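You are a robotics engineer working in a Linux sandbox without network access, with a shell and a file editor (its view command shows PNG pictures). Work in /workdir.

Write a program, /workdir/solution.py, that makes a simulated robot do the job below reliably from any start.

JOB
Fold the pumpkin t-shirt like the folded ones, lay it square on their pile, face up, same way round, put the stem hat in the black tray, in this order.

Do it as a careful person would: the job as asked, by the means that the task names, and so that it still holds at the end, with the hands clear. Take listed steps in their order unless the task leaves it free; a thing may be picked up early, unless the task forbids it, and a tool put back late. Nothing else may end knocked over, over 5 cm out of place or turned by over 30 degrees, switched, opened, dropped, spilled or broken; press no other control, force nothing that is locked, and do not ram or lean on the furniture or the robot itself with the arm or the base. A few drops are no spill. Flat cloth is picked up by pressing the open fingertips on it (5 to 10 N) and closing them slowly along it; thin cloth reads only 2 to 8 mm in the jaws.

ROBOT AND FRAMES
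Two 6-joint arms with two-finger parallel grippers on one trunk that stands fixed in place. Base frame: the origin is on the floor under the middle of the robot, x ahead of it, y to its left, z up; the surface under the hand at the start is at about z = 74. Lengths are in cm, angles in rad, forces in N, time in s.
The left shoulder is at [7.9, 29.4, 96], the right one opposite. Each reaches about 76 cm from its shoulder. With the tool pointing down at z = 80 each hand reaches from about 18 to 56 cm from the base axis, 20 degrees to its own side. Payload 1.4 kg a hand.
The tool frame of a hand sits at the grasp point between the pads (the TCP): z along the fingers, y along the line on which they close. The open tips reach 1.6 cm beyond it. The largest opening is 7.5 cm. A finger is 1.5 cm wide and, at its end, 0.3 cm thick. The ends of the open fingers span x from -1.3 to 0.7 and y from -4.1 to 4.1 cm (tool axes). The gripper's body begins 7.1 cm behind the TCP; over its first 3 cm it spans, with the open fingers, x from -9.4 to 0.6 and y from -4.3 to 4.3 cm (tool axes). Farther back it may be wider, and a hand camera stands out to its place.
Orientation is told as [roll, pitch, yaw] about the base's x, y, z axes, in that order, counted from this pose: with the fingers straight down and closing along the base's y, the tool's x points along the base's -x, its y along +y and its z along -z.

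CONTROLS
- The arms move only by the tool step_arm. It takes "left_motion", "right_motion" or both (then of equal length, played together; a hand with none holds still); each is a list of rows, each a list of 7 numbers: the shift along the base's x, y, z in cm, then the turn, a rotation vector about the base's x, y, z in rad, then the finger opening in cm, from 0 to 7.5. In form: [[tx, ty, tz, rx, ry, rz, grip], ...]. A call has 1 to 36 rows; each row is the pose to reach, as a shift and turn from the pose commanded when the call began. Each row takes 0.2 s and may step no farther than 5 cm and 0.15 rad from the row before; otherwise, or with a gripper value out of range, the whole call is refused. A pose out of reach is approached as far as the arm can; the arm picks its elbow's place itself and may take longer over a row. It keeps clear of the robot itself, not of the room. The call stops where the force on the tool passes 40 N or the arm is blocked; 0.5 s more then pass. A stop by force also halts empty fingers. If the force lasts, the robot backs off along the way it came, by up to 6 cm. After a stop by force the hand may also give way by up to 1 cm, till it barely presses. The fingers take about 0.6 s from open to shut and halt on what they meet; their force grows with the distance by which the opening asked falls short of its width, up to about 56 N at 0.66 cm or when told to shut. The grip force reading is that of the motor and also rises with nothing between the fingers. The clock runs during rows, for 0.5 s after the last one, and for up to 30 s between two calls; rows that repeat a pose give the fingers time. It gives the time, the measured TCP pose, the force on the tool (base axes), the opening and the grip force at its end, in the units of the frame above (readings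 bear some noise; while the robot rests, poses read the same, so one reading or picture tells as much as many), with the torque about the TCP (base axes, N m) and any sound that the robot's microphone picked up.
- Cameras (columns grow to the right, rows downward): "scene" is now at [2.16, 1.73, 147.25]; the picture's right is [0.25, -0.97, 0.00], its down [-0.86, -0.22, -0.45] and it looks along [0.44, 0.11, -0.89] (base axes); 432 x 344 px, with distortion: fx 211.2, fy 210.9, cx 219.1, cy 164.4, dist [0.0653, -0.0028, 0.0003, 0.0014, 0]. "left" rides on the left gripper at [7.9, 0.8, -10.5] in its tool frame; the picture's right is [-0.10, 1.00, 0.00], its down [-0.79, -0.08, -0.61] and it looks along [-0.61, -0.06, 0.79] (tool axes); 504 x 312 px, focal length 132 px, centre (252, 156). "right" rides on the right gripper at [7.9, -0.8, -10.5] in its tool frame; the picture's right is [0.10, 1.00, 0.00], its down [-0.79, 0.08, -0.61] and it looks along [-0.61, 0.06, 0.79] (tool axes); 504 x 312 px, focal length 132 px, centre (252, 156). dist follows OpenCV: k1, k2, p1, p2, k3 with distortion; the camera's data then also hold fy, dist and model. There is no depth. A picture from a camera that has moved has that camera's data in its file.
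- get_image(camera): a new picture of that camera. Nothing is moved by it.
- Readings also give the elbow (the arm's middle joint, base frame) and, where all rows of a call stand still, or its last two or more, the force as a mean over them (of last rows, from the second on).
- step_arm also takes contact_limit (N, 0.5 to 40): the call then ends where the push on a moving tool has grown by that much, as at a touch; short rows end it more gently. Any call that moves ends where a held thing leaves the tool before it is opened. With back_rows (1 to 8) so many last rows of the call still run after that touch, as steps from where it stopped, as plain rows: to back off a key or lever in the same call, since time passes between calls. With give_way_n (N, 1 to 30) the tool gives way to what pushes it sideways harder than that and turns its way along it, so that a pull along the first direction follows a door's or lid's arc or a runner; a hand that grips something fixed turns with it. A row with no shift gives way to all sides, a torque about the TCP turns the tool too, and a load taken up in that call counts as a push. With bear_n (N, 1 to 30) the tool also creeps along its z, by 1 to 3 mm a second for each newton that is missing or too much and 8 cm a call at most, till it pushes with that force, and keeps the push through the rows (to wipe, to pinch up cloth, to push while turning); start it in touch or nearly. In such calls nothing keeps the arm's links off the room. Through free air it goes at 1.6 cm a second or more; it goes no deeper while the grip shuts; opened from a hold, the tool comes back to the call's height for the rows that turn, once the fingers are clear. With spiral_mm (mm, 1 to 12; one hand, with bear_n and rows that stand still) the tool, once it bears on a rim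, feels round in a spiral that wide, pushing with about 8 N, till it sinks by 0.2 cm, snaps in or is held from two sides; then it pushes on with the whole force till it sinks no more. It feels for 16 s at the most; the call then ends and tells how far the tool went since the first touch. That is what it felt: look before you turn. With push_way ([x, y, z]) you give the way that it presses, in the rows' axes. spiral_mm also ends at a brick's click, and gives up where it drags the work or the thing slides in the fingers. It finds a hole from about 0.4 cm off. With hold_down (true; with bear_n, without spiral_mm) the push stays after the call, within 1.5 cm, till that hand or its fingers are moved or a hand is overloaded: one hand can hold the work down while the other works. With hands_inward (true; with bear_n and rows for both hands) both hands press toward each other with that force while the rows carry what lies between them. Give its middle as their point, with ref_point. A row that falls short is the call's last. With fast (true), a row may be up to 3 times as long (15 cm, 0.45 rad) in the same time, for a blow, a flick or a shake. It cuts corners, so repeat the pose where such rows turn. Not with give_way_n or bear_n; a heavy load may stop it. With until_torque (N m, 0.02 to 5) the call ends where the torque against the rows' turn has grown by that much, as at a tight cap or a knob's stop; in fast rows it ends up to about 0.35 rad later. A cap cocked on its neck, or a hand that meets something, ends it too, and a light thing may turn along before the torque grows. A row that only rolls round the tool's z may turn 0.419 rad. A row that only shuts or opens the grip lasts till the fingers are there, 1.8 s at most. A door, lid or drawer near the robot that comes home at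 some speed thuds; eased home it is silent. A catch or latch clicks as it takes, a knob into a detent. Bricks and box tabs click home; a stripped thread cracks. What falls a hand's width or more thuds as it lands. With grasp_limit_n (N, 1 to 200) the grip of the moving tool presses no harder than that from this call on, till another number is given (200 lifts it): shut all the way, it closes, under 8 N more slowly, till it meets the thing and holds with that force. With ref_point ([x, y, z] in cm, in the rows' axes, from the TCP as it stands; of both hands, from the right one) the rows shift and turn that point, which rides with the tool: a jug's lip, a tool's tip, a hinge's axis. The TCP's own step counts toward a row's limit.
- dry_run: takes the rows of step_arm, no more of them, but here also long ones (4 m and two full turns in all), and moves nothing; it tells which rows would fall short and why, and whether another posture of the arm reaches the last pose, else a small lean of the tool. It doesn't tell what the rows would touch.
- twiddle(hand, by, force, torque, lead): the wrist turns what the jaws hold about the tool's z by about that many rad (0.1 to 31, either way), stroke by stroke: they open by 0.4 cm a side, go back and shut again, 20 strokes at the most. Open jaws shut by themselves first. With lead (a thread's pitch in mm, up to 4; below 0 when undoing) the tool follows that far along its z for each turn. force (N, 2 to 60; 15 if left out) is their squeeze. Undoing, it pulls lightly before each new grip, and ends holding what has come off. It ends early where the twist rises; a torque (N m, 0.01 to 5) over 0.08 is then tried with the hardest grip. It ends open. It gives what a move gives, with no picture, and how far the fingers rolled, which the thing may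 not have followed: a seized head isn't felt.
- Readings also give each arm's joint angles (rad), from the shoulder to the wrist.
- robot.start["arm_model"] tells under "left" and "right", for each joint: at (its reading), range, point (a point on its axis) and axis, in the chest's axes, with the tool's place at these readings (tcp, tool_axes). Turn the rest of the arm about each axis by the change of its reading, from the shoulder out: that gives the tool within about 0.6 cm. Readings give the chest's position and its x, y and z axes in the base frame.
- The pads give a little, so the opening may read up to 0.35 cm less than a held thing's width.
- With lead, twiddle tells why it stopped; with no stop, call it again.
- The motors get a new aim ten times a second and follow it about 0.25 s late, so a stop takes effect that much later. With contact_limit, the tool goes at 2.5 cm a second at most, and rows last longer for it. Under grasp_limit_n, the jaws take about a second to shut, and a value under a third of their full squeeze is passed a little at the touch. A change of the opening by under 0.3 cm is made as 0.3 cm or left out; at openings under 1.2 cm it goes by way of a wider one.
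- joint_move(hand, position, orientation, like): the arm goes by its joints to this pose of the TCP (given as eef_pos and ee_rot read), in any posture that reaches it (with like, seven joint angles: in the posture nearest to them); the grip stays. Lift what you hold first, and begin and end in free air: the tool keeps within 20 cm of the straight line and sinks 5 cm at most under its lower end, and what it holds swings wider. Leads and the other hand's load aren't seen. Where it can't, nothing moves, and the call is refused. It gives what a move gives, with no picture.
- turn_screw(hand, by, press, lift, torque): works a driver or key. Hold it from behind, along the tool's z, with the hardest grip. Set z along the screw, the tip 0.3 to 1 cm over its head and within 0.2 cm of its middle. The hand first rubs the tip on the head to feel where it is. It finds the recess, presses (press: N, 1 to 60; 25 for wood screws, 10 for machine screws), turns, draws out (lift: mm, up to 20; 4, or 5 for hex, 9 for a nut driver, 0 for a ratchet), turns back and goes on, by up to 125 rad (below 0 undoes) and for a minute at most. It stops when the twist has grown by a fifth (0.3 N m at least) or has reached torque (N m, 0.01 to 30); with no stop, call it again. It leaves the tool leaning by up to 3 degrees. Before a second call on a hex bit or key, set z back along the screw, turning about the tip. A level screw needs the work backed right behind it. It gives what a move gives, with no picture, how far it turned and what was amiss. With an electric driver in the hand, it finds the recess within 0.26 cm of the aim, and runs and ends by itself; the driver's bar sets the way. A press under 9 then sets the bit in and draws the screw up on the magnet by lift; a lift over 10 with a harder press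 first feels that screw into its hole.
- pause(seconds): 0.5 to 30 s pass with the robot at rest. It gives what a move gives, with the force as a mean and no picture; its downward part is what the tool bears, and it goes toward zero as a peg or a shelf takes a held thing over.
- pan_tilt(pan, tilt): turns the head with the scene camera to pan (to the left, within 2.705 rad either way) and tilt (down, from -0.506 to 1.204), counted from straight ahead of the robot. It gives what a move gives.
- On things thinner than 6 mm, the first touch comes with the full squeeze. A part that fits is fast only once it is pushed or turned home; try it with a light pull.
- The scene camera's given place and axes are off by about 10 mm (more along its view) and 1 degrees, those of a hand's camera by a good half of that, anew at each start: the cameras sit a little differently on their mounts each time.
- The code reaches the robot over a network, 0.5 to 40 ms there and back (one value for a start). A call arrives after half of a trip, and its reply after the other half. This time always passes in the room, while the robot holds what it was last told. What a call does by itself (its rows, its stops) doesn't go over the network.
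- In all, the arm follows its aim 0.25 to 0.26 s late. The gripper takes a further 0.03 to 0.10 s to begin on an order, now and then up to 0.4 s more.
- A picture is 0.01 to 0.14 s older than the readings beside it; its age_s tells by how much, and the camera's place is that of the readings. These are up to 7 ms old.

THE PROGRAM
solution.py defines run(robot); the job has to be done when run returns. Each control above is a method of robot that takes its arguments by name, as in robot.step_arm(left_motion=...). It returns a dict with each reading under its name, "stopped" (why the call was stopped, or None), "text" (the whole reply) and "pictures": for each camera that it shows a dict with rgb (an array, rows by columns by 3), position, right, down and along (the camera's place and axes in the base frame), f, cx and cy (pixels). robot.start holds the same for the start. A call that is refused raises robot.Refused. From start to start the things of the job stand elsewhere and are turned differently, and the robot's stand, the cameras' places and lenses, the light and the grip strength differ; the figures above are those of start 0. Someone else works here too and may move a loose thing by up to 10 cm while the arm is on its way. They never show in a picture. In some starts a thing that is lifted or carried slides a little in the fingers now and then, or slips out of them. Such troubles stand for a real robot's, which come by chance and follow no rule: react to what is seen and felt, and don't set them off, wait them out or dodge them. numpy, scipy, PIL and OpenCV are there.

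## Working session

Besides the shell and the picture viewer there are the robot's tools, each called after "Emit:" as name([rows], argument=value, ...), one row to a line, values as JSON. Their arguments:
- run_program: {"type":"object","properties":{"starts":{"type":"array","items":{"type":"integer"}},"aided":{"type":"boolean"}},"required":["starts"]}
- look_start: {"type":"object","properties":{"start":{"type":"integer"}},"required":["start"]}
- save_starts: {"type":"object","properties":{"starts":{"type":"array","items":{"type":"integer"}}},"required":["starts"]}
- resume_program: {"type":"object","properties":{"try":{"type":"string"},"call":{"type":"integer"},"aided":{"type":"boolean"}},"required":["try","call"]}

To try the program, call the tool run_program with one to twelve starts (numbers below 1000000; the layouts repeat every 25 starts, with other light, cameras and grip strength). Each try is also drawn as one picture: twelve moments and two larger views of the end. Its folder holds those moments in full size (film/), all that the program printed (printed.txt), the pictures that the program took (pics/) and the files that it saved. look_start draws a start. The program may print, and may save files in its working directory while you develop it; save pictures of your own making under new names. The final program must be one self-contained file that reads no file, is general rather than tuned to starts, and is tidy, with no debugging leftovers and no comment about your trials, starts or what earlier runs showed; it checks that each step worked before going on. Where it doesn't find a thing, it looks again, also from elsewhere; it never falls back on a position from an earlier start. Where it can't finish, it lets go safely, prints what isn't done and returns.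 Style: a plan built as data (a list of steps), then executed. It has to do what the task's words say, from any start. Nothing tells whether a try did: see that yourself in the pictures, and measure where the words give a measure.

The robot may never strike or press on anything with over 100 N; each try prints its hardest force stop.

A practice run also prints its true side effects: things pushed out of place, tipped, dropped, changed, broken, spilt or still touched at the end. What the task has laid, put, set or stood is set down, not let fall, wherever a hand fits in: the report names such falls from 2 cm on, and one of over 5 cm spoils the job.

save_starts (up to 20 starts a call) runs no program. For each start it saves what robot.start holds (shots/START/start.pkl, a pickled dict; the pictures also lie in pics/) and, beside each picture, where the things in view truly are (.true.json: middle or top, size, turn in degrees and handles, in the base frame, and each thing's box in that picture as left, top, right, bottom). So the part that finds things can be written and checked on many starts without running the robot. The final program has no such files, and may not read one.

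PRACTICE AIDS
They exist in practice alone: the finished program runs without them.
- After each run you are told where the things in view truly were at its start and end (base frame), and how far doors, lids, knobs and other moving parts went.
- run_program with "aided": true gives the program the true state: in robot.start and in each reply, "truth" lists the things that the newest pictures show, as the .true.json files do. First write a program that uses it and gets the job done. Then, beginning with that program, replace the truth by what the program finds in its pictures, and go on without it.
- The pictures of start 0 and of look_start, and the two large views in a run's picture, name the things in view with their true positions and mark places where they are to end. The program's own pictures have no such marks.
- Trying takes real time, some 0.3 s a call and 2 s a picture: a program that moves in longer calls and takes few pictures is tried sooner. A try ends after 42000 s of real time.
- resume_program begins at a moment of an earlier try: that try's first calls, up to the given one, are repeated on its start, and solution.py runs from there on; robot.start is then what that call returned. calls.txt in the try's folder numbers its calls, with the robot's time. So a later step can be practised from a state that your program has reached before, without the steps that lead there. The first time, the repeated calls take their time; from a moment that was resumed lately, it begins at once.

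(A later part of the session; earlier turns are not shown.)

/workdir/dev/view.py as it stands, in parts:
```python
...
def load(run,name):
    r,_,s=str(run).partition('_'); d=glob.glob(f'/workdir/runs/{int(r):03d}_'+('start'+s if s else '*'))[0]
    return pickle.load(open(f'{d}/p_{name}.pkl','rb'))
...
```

Emit:
run_program(starts=[24,400,402,404,406,408,410,412,414,416,418,420], aided=false)

```text
start 24: the program ran to its end; ended at 235 s after 175 calls; force stops 0; side effects: none; picture: runs/035_start24/film.png
truly, at the start (base frame, cm): pumpkin t-shirt middle [44.2, 20.0, 74.2], its own corners (two of the hem, then the upper outer ends) [[23.2, 5.6, 74.2], [24.2, 35.7, 74.3], [55.0, 42.7, 74.3], [53.5, -3.4, 74.3]], the middle of its top edge [62.2, 19.4, 74.2], 100% lying open; stem hat middle [56.3, -9.3, 76.3], turned 78.0 degrees; tray top [48.8, -19.7, 74.4], turned -90.0 degrees; folded pumpkin t-shirt middle [29.5, -15.3, 77.0], turned -88.0 degrees; folded pumpkin t-shirt middle [30.2, -15.9, 75.0], turned -90.0 degrees; black tray middle [48.8, -19.7, 74.9], turned -90.0 degrees; red tie bar middle [55.7, -63.8, 75.2], turned 0.0 degrees; blue eye lever middle [56.5, -68.5, 75.3], turned 0.0 degrees
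truly, at the end (base frame, cm): pumpkin t-shirt middle [29.2, -14.9, 79.2], its own corners (two of the hem, then the upper outer ends) [[38.5, -8.7, 78.8], [36.5, -21.0, 78.6], [31.7, -11.9, 79.0], [32.2, -16.3, 78.7]], the middle of its top edge [38.3, -15.2, 78.8], 30% lying open; stem hat middle [49.6, -19.4, 76.7], turned 66.0 degrees; tray top [48.8, -19.7, 74.4], turned -90.0 degrees; blue plug middle [40.2, 49.6, 74.7], turned 90.0 degrees; yellow plug middle [44.2, 56.6, 74.7], turned 90.0 degrees; red plug middle [48.2, 49.3, 74.7], turned 90.0 degrees; folded pumpkin t-shirt middle [29.5, -15.2, 77.0], turned -88.0 degrees; folded pumpkin t-shirt middle [30.2, -15.9, 75.0], turned -90.0 degrees; black tray middle [48.8, -19.7, 74.9], turned -90.0 degrees; red tie bar middle [55.7, -63.8, 75.2], turned 0.0 degrees

start 400: the program ran to its end; ended at 221 s after 166 calls; force stops 0; side effects: none; picture: runs/035_start400/film.png
truly, at the start (base frame, cm): pumpkin t-shirt middle [39.7, 18.5, 74.2], its own corners (two of the hem, then the upper outer ends) [[19.2, 3.4, 74.2], [19.2, 33.6, 74.3], [49.8, 41.5, 74.3], [49.8, -4.5, 74.3]], the middle of its top edge [57.7, 18.5, 74.2], 100% lying open; stem hat middle [62.2, -5.8, 76.3], turned 137.0 degrees; tray top [47.7, -21.5, 74.4], turned -90.0 degrees; folded pumpkin t-shirt middle [28.5, -16.6, 77.0], turned -89.0 degrees; folded pumpkin t-shirt middle [29.2, -17.2, 75.0], turned -91.0 degrees; black tray middle [47.7, -21.5, 74.9], turned -90.0 degrees; blue plug middle [40.2, 49.6, 74.7], turned 90.0 degrees
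truly, at the end (base frame, cm): pumpkin t-shirt middle [26.9, -17.6, 79.2], its own corners (two of the hem, then the upper outer ends) [[35.0, -13.4, 78.8], [34.2, -23.3, 78.6], [29.6, -15.1, 79.1], [30.0, -20.6, 78.6]], the middle of its top edge [35.9, -15.9, 78.9], 28% lying open; stem hat middle [48.3, -21.1, 76.7], turned 154.0 degrees; tray top [47.7, -21.5, 74.4], turned -90.0 degrees; blue plug middle [40.2, 49.6, 74.7], turned 90.0 degrees; yellow plug middle [44.2, 56.6, 74.7], turned 90.0 degrees; red plug middle [48.2, 49.3, 74.7], turned 90.0 degrees; folded pumpkin t-shirt middle [28.5, -16.6, 77.0], turned -89.0 degrees; folded pumpkin t-shirt middle [29.2, -17.2, 75.0], turned -91.0 degrees; black tray middle [47.7, -21.5, 74.9], turned -90.0 degrees; black lead middle [35.5, 84.6, 74.6]; red tie bar middle [55.7, -63.8, 75.2], turned 0.0 degrees

start 402: the program ran to its end; ended at 261 s after 191 calls; force stops 0; side effects: none; picture: runs/035_start402/film.png
truly, at the start (base frame, cm): pumpkin t-shirt middle [38.0, 15.1, 74.2], its own corners (two of the hem, then the upper outer ends) [[18.2, -0.8, 74.2], [16.8, 29.3, 74.3], [47.1, 38.6, 74.3], [49.1, -7.4, 74.3]], the middle of its top edge [56.0, 15.9, 74.2], 100% lying open; stem hat middle [56.0, -11.6, 76.3], turned -92.0 degrees; tray top [47.7, -26.5, 74.4], turned -90.0 degrees; folded pumpkin t-shirt middle [28.5, -21.6, 77.0], turned -89.0 degrees; folded pumpkin t-shirt middle [29.2, -22.2, 75.0], turned -91.0 degrees; black tray middle [47.7, -26.5, 74.9], turned -90.0 degrees
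truly, at the end (base frame, cm): pumpkin t-shirt middle [26.9, -21.8, 79.3], its own corners (two of the hem, then the upper outer ends) [[35.2, -16.8, 78.8], [35.2, -25.1, 79.3], [28.0, -17.7, 79.9], [29.8, -24.8, 78.9]], the middle of its top edge [36.7, -22.5, 78.4], 27% lying open; stem hat middle [48.4, -26.9, 76.7], turned -109.0 degrees; tray top [47.7, -26.5, 74.4], turned -90.0 degrees; blue plug middle [40.2, 44.6, 74.7], turned 90.0 degrees; folded pumpkin t-shirt middle [28.5, -21.6, 77.0], turned -89.0 degrees; black plug middle [36.2, 65.3, 74.7], turned 90.0 degrees; yellow plug middle [44.2, 51.6, 74.7], turned 90.0 degrees; folded pumpkin t-shirt middle [29.2, -22.2, 75.0], turned -91.0 degrees; red plug middle [48.2, 44.3, 74.7], turned 90.0 degrees; black tray middle [47.7, -26.5, 74.9], turned -90.0 degrees
Trouble in 'put the hat in the tray': the fingers missed the hat

start 404: the program ran to its end; ended at 230 s after 170 calls; force stops 0; side effects: none; picture: runs/035_start404/film.png
truly, at the start (base frame, cm): pumpkin t-shirt middle [40.0, 9.7, 74.2], its own corners (two of the hem, then the upper outer ends) [[19.6, -5.5, 74.2], [19.4, 24.6, 74.2], [49.9, 32.8, 74.3], [50.2, -13.2, 74.3]], the middle of its top edge [58.0, 9.8, 74.2], 100% lying open; stem hat middle [55.1, -15.7, 76.3], turned -140.0 degrees; tray top [47.7, -31.5, 74.4], turned -90.0 degrees; folded pumpkin t-shirt middle [28.1, -23.9, 77.0], turned -92.0 degrees; folded pumpkin t-shirt middle [28.7, -24.6, 75.0], turned -94.0 degrees; black tray middle [47.7, -31.5, 74.9], turned -90.0 degrees; blue plug middle [40.2, 39.6, 74.7], turned 90.0 degrees; red plug middle [48.2, 39.3, 74.7], turned 90.0 degrees; yellow plug middle [44.2, 46.6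, 74.7], turned 90.0 degrees
truly, at the end (base frame, cm): pumpkin t-shirt middle [26.8, -24.3, 79.6], its own corners (two of the hem, then the upper outer ends) [[24.5, -13.7, 81.7], [35.1, -27.6, 79.0], [30.2, -20.8, 80.3], [30.8, -29.5, 79.2]], the middle of its top edge [37.0, -25.1, 78.2], 26% lying open; stem hat middle [47.9, -31.9, 76.7], turned -160.0 degrees; tray top [47.7, -31.5, 74.4], turned -90.0 degrees; black plug middle [36.2, 60.3, 74.7], turned 90.0 degrees; folded pumpkin t-shirt middle [28.1, -23.9, 77.0], turned -92.0 degrees; blue plug middle [40.2, 39.6, 74.7], turned 90.0 degrees; yellow plug middle [44.2, 46.6, 74.7], turned 90.0 degrees; folded pumpkin t-shirt middle [28.7, -24.6, 75.0], turned -94.0 degrees; black lead middle [35.5, 74.6, 74.6]; red plug middle [48.2, 39.3, 74.7], turned 90.0 degrees; black tray middle [47.7, -31.5, 74.9], turned -90.0 degrees

start 406: the program ran to its end; ended at 315 s after 235 calls; force stops 0; side effects: none; picture: runs/035_start406/film.png
truly, at the start (base frame, cm): pumpkin t-shirt middle [42.7, 19.8, 74.2], its own corners (two of the hem, then the upper outer ends) [[21.7, 5.3, 74.2], [22.6, 35.4, 74.3], [53.5, 42.5, 74.3], [52.1, -3.5, 74.3]], the middle of its top edge [60.7, 19.3, 74.2], 100% lying open; stem hat middle [58.6, -9.2, 76.3], turned -106.0 degrees; tray top [52.7, -21.5, 74.4], turned -90.0 degrees; folded pumpkin t-shirt middle [33.1, -16.1, 77.0], turned -88.0 degrees; folded pumpkin t-shirt middle [33.8, -16.7, 75.0], turned -90.0 degrees; black tray middle [52.7, -21.5, 74.9], turned -90.0 degrees; blue plug middle [45.2, 49.6, 74.7], turned 90.0 degrees
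truly, at the end (base frame, cm): pumpkin t-shirt middle [32.5, -15.4, 79.2], its own corners (two of the hem, then the upper outer ends) [[40.9, -11.7, 78.9], [39.7, -20.5, 79.4], [35.8, -13.2, 79.7], [37.1, -17.5, 78.6]], the middle of its top edge [42.1, -15.9, 78.2], 30% lying open; stem hat middle [52.7, -21.3, 76.7], turned -131.0 degrees; tray top [52.7, -21.5, 74.4], turned -90.0 degrees; blue plug middle [45.2, 49.6, 74.7], turned 90.0 degrees; yellow plug middle [49.2, 56.6, 74.7], turned 90.0 degrees; folded pumpkin t-shirt middle [33.1, -16.1, 77.0], turned -88.0 degrees; black plug middle [41.2, 70.3, 74.7], turned 90.0 degrees; folded pumpkin t-shirt middle [33.8, -16.7, 75.0], turned -90.0 degrees; red plug middle [53.2, 49.3, 74.7], turned 90.0 degrees; black tray middle [52.7, -21.5, 74.9], turned -90.0 degrees
Trouble in 'put the hat in the tray': the fingers missed the hat

start 408: the program ran to its end; ended at 237 s after 180 calls; force stops 0; side effects: none; picture: runs/035_start408/film.png
truly, at the start (base frame, cm): pumpkin t-shirt middle [44.3, 14.6, 74.2], its own corners (two of the hem, then the upper outer ends) [[24.4, -1.3, 74.2], [23.2, 28.8, 74.3], [53.5, 38.0, 74.3], [55.3, -8.0, 74.3]], the middle of its top edge [62.3, 15.3, 74.2], 100% lying open; stem hat middle [60.3, -15.6, 76.3], turned 111.0 degrees; tray top [52.7, -26.5, 74.4], turned -90.0 degrees; folded pumpkin t-shirt middle [33.4, -19.4, 77.0], turned -85.0 degrees; folded pumpkin t-shirt middle [34.1, -19.8, 75.0], turned -87.0 degrees; black tray middle [52.7, -26.5, 74.9], turned -90.0 degrees; blue plug middle [45.2, 44.6, 74.7], turned 90.0 degrees
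truly, at the end (base frame, cm): pumpkin t-shirt middle [32.5, -18.8, 79.2], its own corners (two of the hem, then the upper outer ends) [[39.9, -12.7, 78.8], [40.4, -23.5, 78.7], [35.0, -15.2, 79.2], [37.1, -21.3, 78.7]], the middle of its top edge [41.9, -19.3, 78.2], 29% lying open; stem hat middle [52.8, -26.4, 76.7], turned 101.0 degrees; tray top [52.7, -26.5, 74.4], turned -90.0 degrees; blue plug middle [45.2, 44.6, 74.7], turned 90.0 degrees; black plug middle [41.2, 65.3, 74.7], turned 90.0 degrees; folded pumpkin t-shirt middle [33.4, -19.4, 77.0], turned -84.0 degrees; yellow plug middle [49.2, 51.6, 74.7], turned 90.0 degrees; folded pumpkin t-shirt middle [34.1, -19.8, 75.0], turned -87.0 degrees; red plug middle [53.2, 44.3, 74.7], turned 90.0 degrees; black tray middle [52.7, -26.5, 74.9], turned -90.0 degrees

start 410: the program ran to its end; ended at 227 s after 175 calls; force stops 0; side effects: none; picture: runs/035_start410/film.png
truly, at the start (base frame, cm): pumpkin t-shirt middle [47.3, 14.7, 74.2], its own corners (two of the hem, then the upper outer ends) [[26.2, 0.4, 74.2], [27.4, 30.5, 74.2], [58.2, 37.3, 74.3], [56.5, -8.7, 74.3]], the middle of its top edge [65.3, 14.0, 74.2], 100% lying open; stem hat middle [56.9, -14.4, 76.3], turned -6.0 degrees; tray top [52.7, -26.5, 74.4], turned -90.0 degrees; folded pumpkin t-shirt middle [32.7, -19.5, 77.0], turned -89.0 degrees; folded pumpkin t-shirt middle [33.4, -20.2, 75.0], turned -92.0 degrees; black tray middle [52.7, -26.5, 74.9], turned -90.0 degrees; blue plug middle [45.2, 44.6, 74.7], turned 90.0 degrees
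truly, at the end (base frame, cm): pumpkin t-shirt middle [31.1, -19.6, 79.2], its own corners (two of the hem, then the upper outer ends) [[37.2, -15.0, 79.6], [38.5, -24.0, 78.8], [33.7, -17.0, 79.0], [34.5, -22.6, 78.6]], the middle of its top edge [40.9, -18.4, 78.2], 31% lying open; stem hat middle [53.1, -26.3, 76.7], turned -20.0 degrees; tray top [52.7, -26.5, 74.4], turned -90.0 degrees; blue plug middle [45.2, 44.6, 74.7], turned 90.0 degrees; black plug middle [41.2, 65.3, 74.7], turned 90.0 degrees; folded pumpkin t-shirt middle [32.7, -19.5, 77.0], turned -89.0 degrees; folded pumpkin t-shirt middle [33.4, -20.2, 75.0], turned -92.0 degrees; red plug middle [53.2, 44.3, 74.7], turned 90.0 degrees; black tray middle [52.7, -26.5, 74.9], turned -90.0 degrees

start 412: the program ran to its end; ended at 228 s after 177 calls; force stops 0; side effects: none; picture: runs/035_start412/film.png
truly, at the start (base frame, cm): pumpkin t-shirt middle [48.7, 15.5, 74.2], its own corners (two of the hem, then the upper outer ends) [[28.1, 0.6, 74.2], [28.3, 30.7, 74.2], [59.0, 38.4, 74.3], [58.6, -7.6, 74.3]], the middle of its top edge [66.7, 15.3, 74.2], 100% lying open; stem hat middle [63.0, -12.7, 76.3], turned 70.0 degrees; tray top [52.7, -26.5, 74.4], turned -90.0 degrees; folded pumpkin t-shirt middle [33.4, -18.1, 77.0], turned -92.0 degrees; folded pumpkin t-shirt middle [34.0, -18.8, 75.0], turned -95.0 degrees; black tray middle [52.7, -26.5, 74.9], turned -90.0 degrees; blue plug middle [45.2, 44.6, 74.7], turned 90.0 degrees
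truly, at the end (base frame, cm): pumpkin t-shirt middle [32.3, -18.2, 79.3], its own corners (two of the hem, then the upper outer ends) [[40.5, -14.7, 78.8], [40.1, -25.8, 78.6], [34.3, -15.3, 79.5], [36.2, -20.1, 78.6]], the middle of its top edge [41.9, -17.8, 78.3], 29% lying open; stem hat middle [54.0, -26.3, 76.7], turned 90.0 degrees; tray top [52.7, -26.5, 74.4], turned -90.0 degrees; blue plug middle [45.2, 44.6, 74.7], turned 90.0 degrees; black plug middle [41.2, 65.3, 74.7], turned 90.0 degrees; folded pumpkin t-shirt middle [33.4, -18.1, 77.0], turned -92.0 degrees; yellow plug middle [49.2, 51.6, 74.7], turned 90.0 degrees; folded pumpkin t-shirt middle [34.0, -18.8, 75.0], turned -95.0 degrees; red plug middle [53.2, 44.3, 74.7], turned 90.0 degrees; black tray middle [52.7, -26.5, 74.9], turned -90.0 degrees

start 414: the program ran to its end; ended at 253 s after 191 calls; force stops 0; side effects: none; picture: runs/035_start414/film.png
truly, at the start (base frame, cm): pumpkin t-shirt middle [42.8, 15.5, 74.2], its own corners (two of the hem, then the upper outer ends) [[22.5, 0.1, 74.2], [22.0, 30.2, 74.2], [52.5, 38.7, 74.3], [53.3, -7.3, 74.3]], the middle of its top edge [60.8, 15.8, 74.2], 100% lying open; stem hat middle [62.8, -7.1, 76.3], turned -70.0 degrees; tray top [52.7, -26.5, 74.4], turned -90.0 degrees; folded pumpkin t-shirt middle [33.3, -17.8, 77.0], turned -86.0 degrees; folded pumpkin t-shirt middle [34.0, -18.4, 75.0], turned -88.0 degrees; black tray middle [52.7, -26.5, 74.9], turned -90.0 degrees; blue plug middle [45.2, 44.6, 74.7], turned 90.0 degrees
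truly, at the end (base frame, cm): pumpkin t-shirt middle [31.8, -17.9, 79.2], its own corners (two of the hem, then the upper outer ends) [[38.1, -11.5, 78.9], [39.6, -21.8, 78.7], [34.4, -15.0, 79.2], [36.1, -19.7, 78.6]], the middle of its top edge [42.3, -16.7, 78.2], 31% lying open; stem hat middle [53.5, -25.7, 76.7], turned -55.0 degrees; tray top [52.7, -26.5, 74.4], turned -90.0 degrees; blue plug middle [45.2, 44.6, 74.7], turned 90.0 degrees; black plug middle [41.2, 65.3, 74.7], turned 90.0 degrees; folded pumpkin t-shirt middle [33.3, -17.8, 77.0], turned -86.0 degrees; yellow plug middle [49.2, 51.6, 74.7], turned 90.0 degrees; folded pumpkin t-shirt middle [34.0, -18.4, 75.0], turned -88.0 degrees; red plug middle [53.2, 44.3, 74.7], turned 90.0 degrees; black tray middle [52.7, -26.5, 74.9], turned -90.0 degrees

start 416: the program ran to its end; ended at 238 s after 176 calls; force stops 0; side effects: none; picture: runs/035_start416/film.png
truly, at the start (base frame, cm): pumpkin t-shirt middle [41.2, 15.2, 74.2], its own corners (two of the hem, then the upper outer ends) [[21.0, -0.3, 74.2], [20.3, 29.8, 74.2], [50.8, 38.5, 74.3], [51.8, -7.6, 74.3]], the middle of its top edge [59.2, 15.6, 74.2], 100% lying open; stem hat middle [50.1, -15.4, 76.3], turned -65.0 degrees; tray top [47.7, -26.5, 74.4], turned -90.0 degrees; folded pumpkin t-shirt middle [28.5, -20.7, 77.0], turned -92.0 degrees; folded pumpkin t-shirt middle [29.1, -21.4, 75.0], turned -94.0 degrees; black tray middle [47.7, -26.5, 74.9], turned -90.0 degrees; blue plug middle [40.2, 44.6, 74.7], turned 90.0 degrees; red plug middle [48.2, 44.3, 74.7], turned 90.0 degrees
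truly, at the end (base frame, cm): pumpkin t-shirt middle [27.7, -21.4, 79.2], its own corners (two of the hem, then the upper outer ends) [[36.3, -16.7, 78.7], [36.0, -25.4, 78.9], [30.5, -18.0, 79.6], [31.2, -25.1, 78.8]], the middle of its top edge [37.3, -21.1, 78.3], 28% lying open; stem hat middle [47.7, -26.8, 76.7], turned -78.0 degrees; tray top [47.7, -26.5, 74.4], turned -90.0 degrees; blue plug middle [40.2, 44.6, 74.7], turned 90.0 degrees; black plug middle [36.2, 65.3, 74.7], turned 90.0 degrees; yellow plug middle [44.2, 51.6, 74.7], turned 90.0 degrees; folded pumpkin t-shirt middle [28.5, -20.7, 77.0], turned -92.0 degrees; folded pumpkin t-shirt middle [29.1, -21.4, 75.0], turned -94.0 degrees; red plug middle [48.2, 44.3, 74.7], turned 90.0 degrees; black tray middle [47.7, -26.5, 74.9], turned -90.0 degrees; black lead middle [35.5, 79.6, 74.6]

start 418: the program ran to its end; ended at 227 s after 174 calls; force stops 0; side effects: none; picture: runs/035_start418/film.png
truly, at the start (base frame, cm): pumpkin t-shirt middle [39.6, 24.9, 74.2], its own corners (two of the hem, then the upper outer ends) [[19.8, 8.9, 74.2], [18.4, 39.0, 74.3], [48.6, 48.4, 74.3], [50.7, 2.4, 74.3]], the middle of its top edge [57.6, 25.7, 74.2], 100% lying open; stem hat middle [53.9, -2.2, 76.3], turned 62.0 degrees; tray top [47.7, -16.5, 74.4], turned -90.0 degrees; folded pumpkin t-shirt middle [28.5, -11.6, 77.0], turned -89.0 degrees; folded pumpkin t-shirt middle [29.2, -12.2, 75.0], turned -91.0 degrees; black tray middle [47.7, -16.5, 74.9], turned -90.0 degrees; blue plug middle [40.2, 54.6, 74.7], turned 90.0 degrees; red plug middle [48.2, 54.3, 74.7], turned 90.0 degrees
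truly, at the end (base frame, cm): pumpkin t-shirt middle [27.8, -11.9, 79.2], its own corners (two of the hem, then the upper outer ends) [[36.9, -7.9, 79.2], [35.7, -18.4, 78.6], [29.9, -8.3, 79.8], [30.2, -15.2, 78.7]], the middle of its top edge [37.0, -12.0, 78.8], 28% lying open; stem hat middle [48.2, -16.8, 76.7], turned 68.0 degrees; tray top [47.7, -16.5, 74.4], turned -90.0 degrees; blue plug middle [40.2, 54.6, 74.7], turned 90.0 degrees; yellow plug middle [44.2, 61.6, 74.7], turned 90.0 degrees; red plug middle [48.2, 54.3, 74.7], turned 90.0 degrees; black plug middle [36.2, 75.3, 74.7], turned 90.0 degrees; folded pumpkin t-shirt middle [28.5, -11.6, 77.0], turned -89.0 degrees; folded pumpkin t-shirt middle [29.2, -12.2, 75.0], turned -91.0 degrees; red tie bar middle [55.7, -58.8, 75.2], turned 0.0 degrees; black tray middle [47.7, -16.5, 74.9], turned -90.0 degrees; blue eye lever middle [56.5, -63.5, 75.3], turned 0.0 degrees

start 420: the program ran to its end; ended at 210 s after 158 calls; force stops 0; side effects: none; picture: runs/035_start420/film.png
truly, at the start (base frame, cm): pumpkin t-shirt middle [47.5, 9.4, 74.2], its own corners (two of the hem, then the upper outer ends) [[26.6, -5.1, 74.2], [27.4, 25.0, 74.2], [58.2, 32.1, 74.3], [57.0, -13.9, 74.3]], the middle of its top edge [65.5, 8.9, 74.2], 100% lying open; stem hat middle [55.5, -21.1, 76.3], turned 158.0 degrees; tray top [52.7, -31.5, 74.4], turned -90.0 degrees; folded pumpkin t-shirt middle [33.3, -25.8, 77.0], turned -93.0 degrees; folded pumpkin t-shirt middle [33.8, -26.5, 75.0], turned -95.0 degrees; blue plug middle [45.2, 39.6, 74.7], turned 90.0 degrees; black tray middle [52.7, -31.5, 74.9], turned -90.0 degrees; red tie bar middle [60.7, -73.8, 75.2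], turned 0.0 degrees; red plug middle [53.2, 39.3, 74.7], turned 90.0 degrees; blue eye lever middle [61.5, -78.5, 75.3], turned 0.0 degrees
truly, at the end (base frame, cm): pumpkin t-shirt middle [32.1, -26.3, 79.3], its own corners (two of the hem, then the upper outer ends) [[39.5, -22.4, 79.2], [38.5, -31.3, 78.8], [34.4, -23.1, 79.9], [35.4, -29.4, 78.7]], the middle of its top edge [42.1, -27.0, 78.2], 30% lying open; stem hat middle [53.4, -31.4, 76.7], turned 144.0 degrees; tray top [52.7, -31.5, 74.4], turned -90.0 degrees; folded pumpkin t-shirt middle [33.3, -25.8, 77.0], turned -93.0 degrees; folded pumpkin t-shirt middle [33.8, -26.5, 75.0], turned -95.0 degrees; black plug middle [41.2, 60.3, 74.7], turned 90.0 degrees; blue plug middle [45.2, 39.6, 74.7], turned 90.0 degrees; yellow plug middle [49.2, 46.6, 74.7], turned 90.0 degrees; red plug middle [53.2, 39.3, 74.7], turned 90.0 degrees; black tray middle [52.7, -31.5, 74.9], turned -90.0 degrees
```

```bash
cd /workdir/dev; cat true_piles.json | head -c 600; echo; cat fu.py mu.py
```

```text
{"12": [33.4, -18.1, -92], "13": [33.5, -21.6, -89], "14": [33.3, -17.8, -86], "15": [37.5, -12.0, -88], "16": [28.5, -20.7, -92], "17": [32.6, -22.1, -88], "18": [28.5, -11.6, -89], "19": [33.7, -10.6, -92], "20": [33.3, -25.8, -93], "21": [27.6, -12.3, -88], "22": [28.4, -20.5, -88], "23": [28.2, -15.2, -91], "0": [28.5, -16.6, -89.0], "1": [28.0, -11.1, -90.0], "2": [28.5, -21.6, -89.0], "3": [33.3, -25.8, -90.0], "4": [28.1, -23.9, -92.0], "5": [27.6, -14.7, -89.0], "6": [33.1, -16.1, -88.0], "7": [28.2, -11.6, -87.0], "8": [33.4, -19.4, -85.0], "9": [28.2, -9.8, -89.0], "10": [32.7, -19.5
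# fu.py RUN COLS [starts]: unaided run -> pile before / stack after, drawn from above in the pile's frame
from view import *
import json,runpy
from PIL import Image
G=runpy.run_path('/workdir/dev/final_33.py')
def pic(f):
    p=json.load(open(f[:-4]+'.json')); p={k:(np.array(v) if isinstance(v,list) else v) for k,v in p.items()}
    p['rgb']=np.array(Image.open(f).convert('RGB')); return p
TRUE=json.load(open('true_piles.json'))
def frame_view(p,fr,z,k,h=14):
    U,V=np.meshgrid(np.arange(h,-h,-1/k),np.arange(h,-h,-1/k),indexing='ij')
    P=fr.origin+U[...,None]*fr.u+V[...,None]*fr.v; P[...,2]=z
    u,v=project(p,P); return cv2.remap(np.ascontiguousarray(p['rgb'][:,:,::-1]),u.astype('f4'),v.astype('f4'),cv2.INTER_CUBIC)
def prepared(run,s):
    fs=sorted(glob.glob(f'/workdir/runs/{int(run):03d}_start{s}/pics/*_scene.png'))
    first,last=pic(fs[1]),pic(fs[-1]); g=G['white_balance'](first)
    for p in (first,last): p['rgb']=np.clip(p['rgb']*g,0,255).astype('f4')
    x,y,deg=TRUE[str(int(s)%25)]
    return first,last,G['Frame'](np.array([x,y]),deg+90)
if __name__=='__main__':
    run=sys.argv[1]; k=float(os.environ.get('K',11)); ims=[]
    starts=sys.argv[3].split(',') if len(sys.argv)>3 else sorted((d.split('start')[-1] for d in glob.glob(f'/workdir/runs/{int(run):03d}_*')),key=int)
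    for s in starts:
        first,last,fr=prepared(run,s)
        box=G['find_pile'](first,fr.origin)
        # register the camera by the pile's print, whose place on the pile is fixed
        off=(fr.origin+fr.u*(-4.25)+fr.v*(-.3)-box.printed.mean(0))*[1,1,0]
        for p in (first,last): p['position']=p['position']+off
        for p,z in ((first,78.1),(last,79.8))[0 if os.environ.get('B') else 1:]:
            im=cv2.convertScaleAbs(frame_view(p,fr,z,k),alpha=1.05); px=lambda u,v:(int((14-v)*k),int((14-u)*k))
            for m,c in ((0,(255,255,255)),(2.5,(0,255,255)),(-2.5,(0,255,255))):
                Q=[px(i*(9.95+m),j*(9+m)) for i,j in((1,1),(1,-1),(-1,-1),(-1,1))]
                if m==0: cv2.polylines(im,[np.array(Q)],True,c,1)
                else:
                    for q in Q: cv2.drawMarker(im,q,c,0,7)
            cv2.putText(im,s,(2,14),0,.5,(0,255,255),1); ims.append(im)
    cv2.imwrite('/workdir/v/o.png',tile(ims,int(sys.argv[2])))
# mu.py RUN..: size of the laid shirt from the last scene picture (pile frame); for aided runs also the true box
from fu import *
def measure(run,s):
    first,last,fr=prepared(run,s)
    box=G['find_pile'](first,fr.origin)
    off=(fr.origin+fr.u*(-3.7)+fr.v*(-.3)-box.printed.mean(0))*[1,1,0]
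    out=[]
    for p,z in ((first,77.6),(last,79.3)):
        p['position']=p['position']+off
        view=G['TopView'](p,z,fr.origin,17,0.1); pt=G['nearest'](view.patches(view.orange(),150),fr.origin)
        u,v=fr.local(pt.points)
        rows=[(v[abs(u-a)<.3].max(),v[abs(u-a)<.3].min()) for a in np.arange(-7,6.1,1) if (abs(u-a)<.3).any()]
        L,R=np.array(rows).T
        out.append((L,R,np.percentile(u[abs(v)<6],.3),u.max(),u[(v>6.3)&(v<7.3)].max(),u[(v<-6.3)&(v>-7.3)].max()))
    return out
for run in sys.argv[1:]:
  for d in sorted(glob.glob(f'/workdir/runs/{int(run):03d}_*'),key=lambda d:int(d.split('start')[-1])):
    s=d.split('start')[-1]
    try: (L0,R0,n0,f0,a0,b0),(L,R,n,f,a,b)=measure(run,s)
    except Exception as e: print(s,'?',e); continue
    t=''
    if os.path.exists(d+'/p_S14.pkl'):
        r=load(f'{run}_{s}','S14')[1]; T=[t for t in r['truth'] if t['name']=='pumpkin t-shirt'][0]; t=f" TRUE size {T.get('size')}"
    print(f"{s}: pile w {np.median(L0-R0):.1f} u {n0:.1f}..{f0:.1f} sh {a0:.1f},{b0:.1f}| laid w med {np.median(L-R):.1f} max {L.max()-R.min():.1f} L {np.median(L):.1f}/{L.max():.1f} R {np.median(R):.1f}/{R.min():.1f} u {n:.1f}..{f:.1f} len {f-n:.1f} sh {a:.1f},{b:.1f}{t}")
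```

```bash
cd /workdir/dev; python3 - <<'EOF'
import json
T=json.load(open('true_piles.json')); T['24']=[29.5,-15.3,-88]; json.dump(T,open('true_piles.json','w'))
EOF
python3 mu.py 35; K=12 python3 fu.py 35 4; md5sum ../solution.py final_35.py
```

```text
24: pile w 17.4 u -10.2..9.8 sh 8.6,8.7| laid w med 20.0 max 20.3 L 10.4/10.5 R -9.6/-9.8 u -10.2..10.4 len 20.6 sh 9.9,10.0
400: pile w 17.6 u -10.1..9.8 sh 8.6,8.6| laid w med 19.8 max 20.4 L 9.2/9.5 R -10.6/-10.9 u -10.6..9.1 len 19.7 sh 8.5,8.5
402: pile w 16.9 u -10.0..9.2 sh 8.0,8.0| laid w med 17.8 max 18.5 L 8.8/9.3 R -8.8/-9.2 u -10.4..10.0 len 20.4 sh 8.5,9.3
404: pile w 16.6 u -9.5..9.1 sh 7.9,7.7| laid w med 17.8 max 19.9 L 9.2/10.9 R -8.6/-9.0 u -9.7..9.7 len 19.4 sh 8.4,8.6
406: pile w 16.9 u -10.0..9.3 sh 8.2,8.1| laid w med 18.6 max 20.4 L 9.9/10.6 R -8.9/-9.7 u -10.3..10.2 len 20.4 sh 10.0,9.4
408: pile w 16.9 u -9.5..9.6 sh 8.4,8.4| laid w med 18.6 max 19.6 L 10.1/10.5 R -8.5/-9.2 u -10.0..10.3 len 20.3 sh 9.7,9.9
410: pile w 17.3 u -9.7..10.0 sh 8.9,8.7| laid w med 19.6 max 20.0 L 9.8/9.9 R -9.9/-10.1 u -10.8..10.3 len 21.1 sh 8.8,9.6
412: pile w 17.0 u -10.1..9.3 sh 8.2,8.0| laid w med 18.6 max 19.9 L 9.3/10.2 R -9.3/-9.7 u -10.9..9.5 len 20.4 sh 9.4,9.2
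414: pile w 16.9 u -9.8..9.4 sh 8.5,8.2| laid w med 19.2 max 19.9 L 9.4/9.8 R -9.7/-10.0 u -11.3..10.3 len 21.5 sh 9.2,10.0
416: pile w 17.0 u -10.1..9.2 sh 7.9,8.0| laid w med 18.4 max 19.2 L 8.9/9.3 R -9.4/-10.0 u -10.2..9.7 len 20.0 sh 8.9,9.0
418: pile w 16.8 u -9.8..9.4 sh 8.2,8.1| laid w med 18.1 max 18.6 L 8.9/9.0 R -9.2/-9.6 u -9.9..9.7 len 19.6 sh 9.0,9.2
420: pile w 17.2 u -9.6..10.1 sh 9.0,8.8| laid w med 19.0 max 20.2 L 9.3/9.9 R -9.7/-10.3 u -10.4..11.1 len 21.5 sh 10.0,10.3
e6a57ffe66df09ff1b8fa74795ad5c12  ../solution.py
e6a57ffe66df09ff1b8fa74795ad5c12  final_35.py
```

View /workdir/v/o.png

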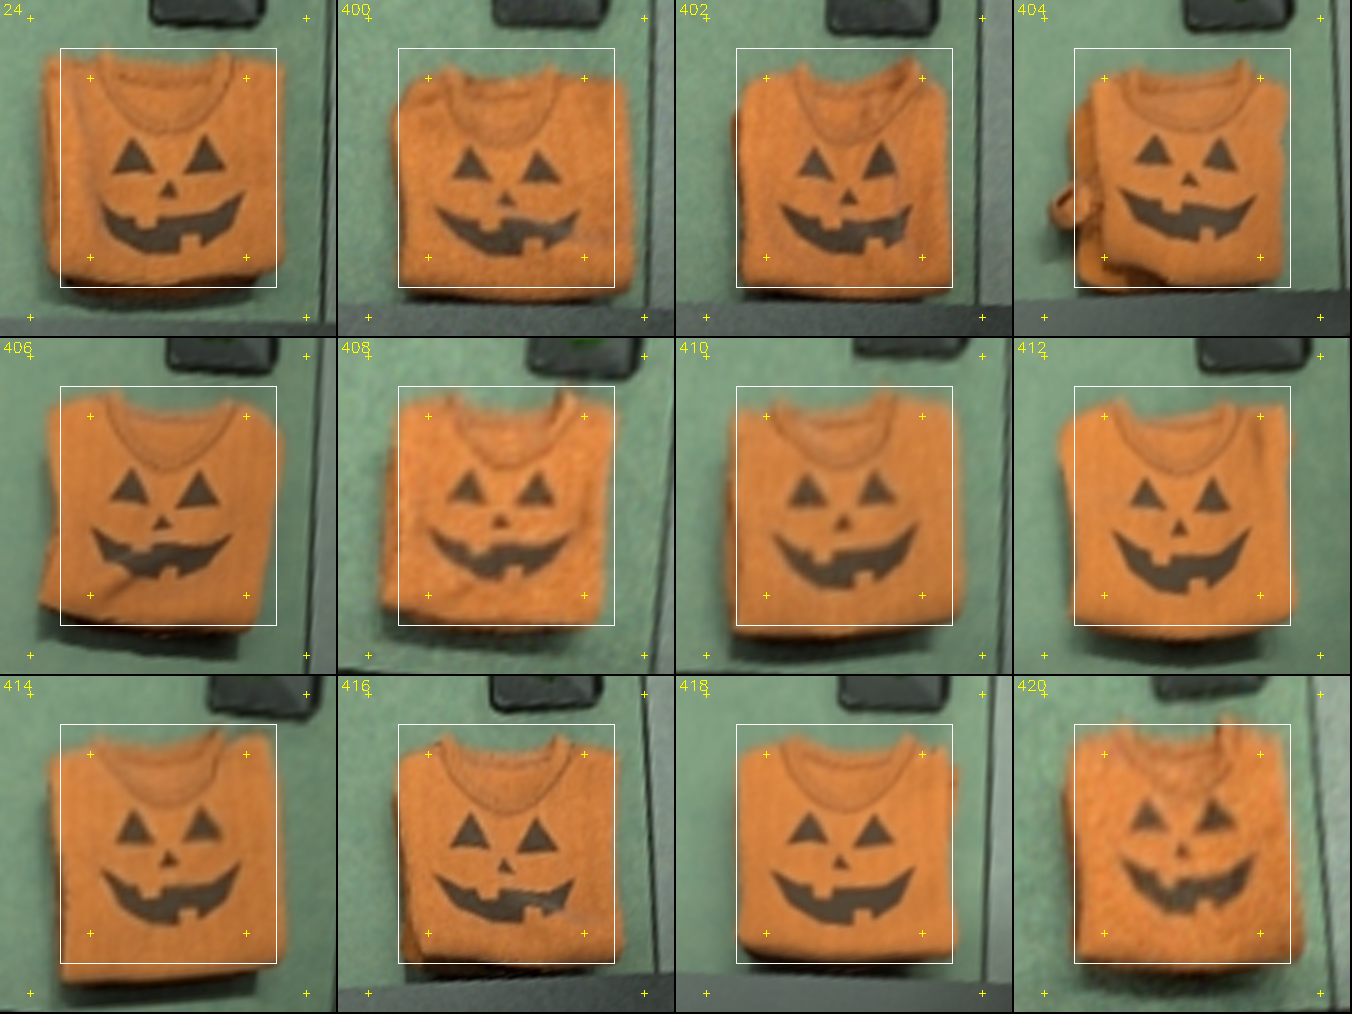

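```bash
cd /workdir/dev; cat su.py; ls ../runs/035_start404 ../runs/035_start404/pics | grep -v json | tr '\n' ' '; echo; cut -c1-150 ../runs/035_start404/calls.txt | sed -n 95,150p
```

```text
# su.py RUN COLS start:idx,idx ... : scene pictures of an unaided run from above
from fu import *
run=sys.argv[1]; ims=[]; k=float(os.environ.get('K',6))
for spec in sys.argv[3:]:
    s,idx=spec.split(':'); d=f'/workdir/runs/{int(run):03d}_start{s}/pics'
    fs=sorted(glob.glob(d+'/*_scene.png')); first=pic(fs[1]); g=G['white_balance'](first); first['rgb']=(first['rgb']*g).astype('f4')
    fr,_=G['find_spread_shirt'](first); yc=int(fr.at(15,0)[1])
    for i in idx.split(','):
        f=glob.glob(f'{d}/{int(i):03d}_*.png')[0]; p=pic(f)
        if 'scene' in f:
            p['rgb']=np.clip(p['rgb']*g,0,255).astype('u1'); im=top(p,z=75,s=k,x=(16,72),y=(yc-18,yc+18))
        else: im=cv2.convertScaleAbs(cv2.resize(p['rgb'][30:230,130:374,::-1],None,fx=1.35,fy=1.35,interpolation=cv2.INTER_CUBIC),alpha=1.25)
        cv2.putText(im,f'{s}/{i}',(20,im.shape[0]-8),0,.5,(0,255,255),1); ims.append(im)
cv2.imwrite('/workdir/v/o.png',tile(ims,int(sys.argv[2])))
../runs/035_start404: calls.txt film film.png pics printed.txt solution.py  ../runs/035_start404/pics: 000_left.png 000_right.png 000_scene.png 004_scene.png 005_scene.png 007_left.png 008_right.png 012_scene.png 014_left.png 016_left.png 020_left.png 025_scene.png 027_scene.png 029_scene.png 035_scene.png 036_scene.png 037_scene.png 039_right.png 041_right.png 046_right.png 051_scene.png 056_scene.png 069_scene.png 070_scene.png 073_left.png 074_right.png 076_left.png 077_right.png 082_left.png 083_right.png 087_left.png 088_right.png 093_left.png 094_right.png 097_left.png 098_right.png 105_scene.png 116_scene.png 117_scene.png 120_left.png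 121_right.png 124_left.png 125_right.png 128_left.png 129_right.png 131_left.png 132_right.png 135_left.png 137_right.png 141_right.png 146_left.png 147_right.png 159_scene.png 173_scene.png 174_scene.png 175_scene.png 178_right.png 180_right.png 187_right.png 189_right.png 196_scene.png 197_scene.png 
95 126.1 s step_arm
96 128.8 s step_arm
97 131.8 s step_arm
98 131.8 s get_image
99 131.8 s get_image
100 137.3 s step_arm
101 138.2 s step_arm
102 138.3 s get_image
103 138.3 s get_image
104 139.0 s step_arm
105 139.1 s get_image
106 139.1 s get_image
107 140.0 s step_arm
108 142.2 s step_arm
109 142.2 s get_image
110 142.2 s get_image
111 143.2 s step_arm
112 143.2 s get_image
113 143.2 s get_image
114 144.2 s step_arm
115 146.3 s step_arm
116 146.4 s get_image
117 146.4 s get_image
118 147.6 s step_arm
119 149.7 s step_arm
120 151.8 s step_arm
121 151.8 s get_image
122 155.2 s step_arm
123 156.1 s step_arm
124 157.1 s step_arm
125 157.1 s get_image
126 157.1 s get_image
127 157.9 s step_arm
128 159.2 s step_arm
129 161.6 s step_arm
130 165.7 s step_arm
131 168.7 s step_arm
132 170.3 s step_arm
133 173.5 s step_arm
134 174.5 s step_arm
135 180.2 s step_arm
136 180.2 s get_image
137 185.9 s step_arm
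138 186.6 s step_arm
139 188.8 s step_arm
140 190.9 s step_arm
141 193.0 s step_arm
142 194.6 s step_arm
143 195.9 s step_arm
144 196.8 s step_arm
145 198.0 s step_arm
146 198.9 s step_arm
147 204.4 s step_arm
148 204.4 s get_image
149 204.5 s get_image
150 204.8 s get_image
```

View /workdir/runs/035_start404/film.png

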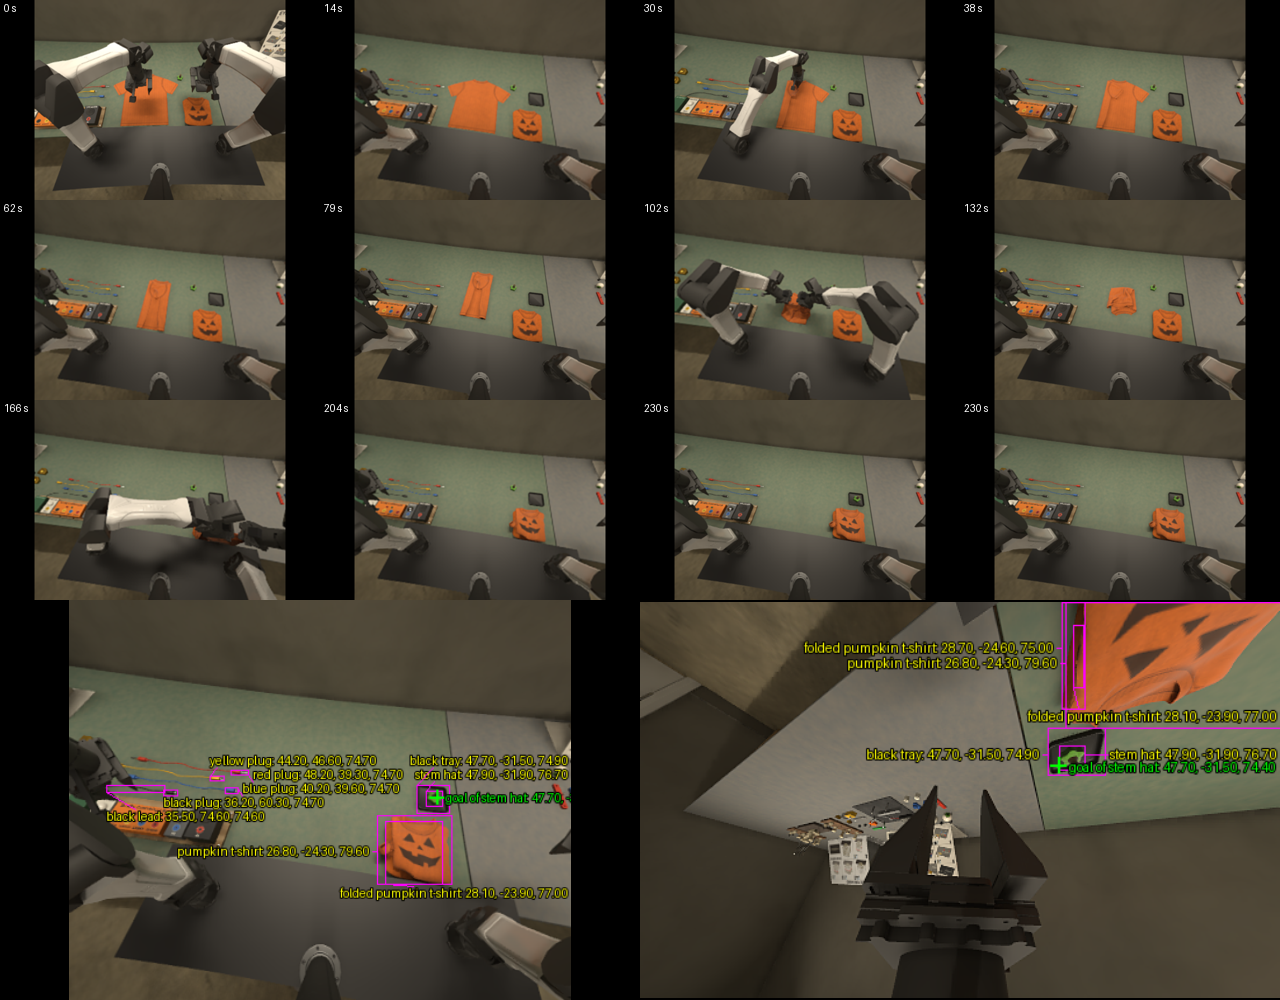

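```bash
cd /workdir/dev; python3 su.py 35 5 404:69,105,116,159,173,135,137,141,146,147
```

```text
(no output)
```

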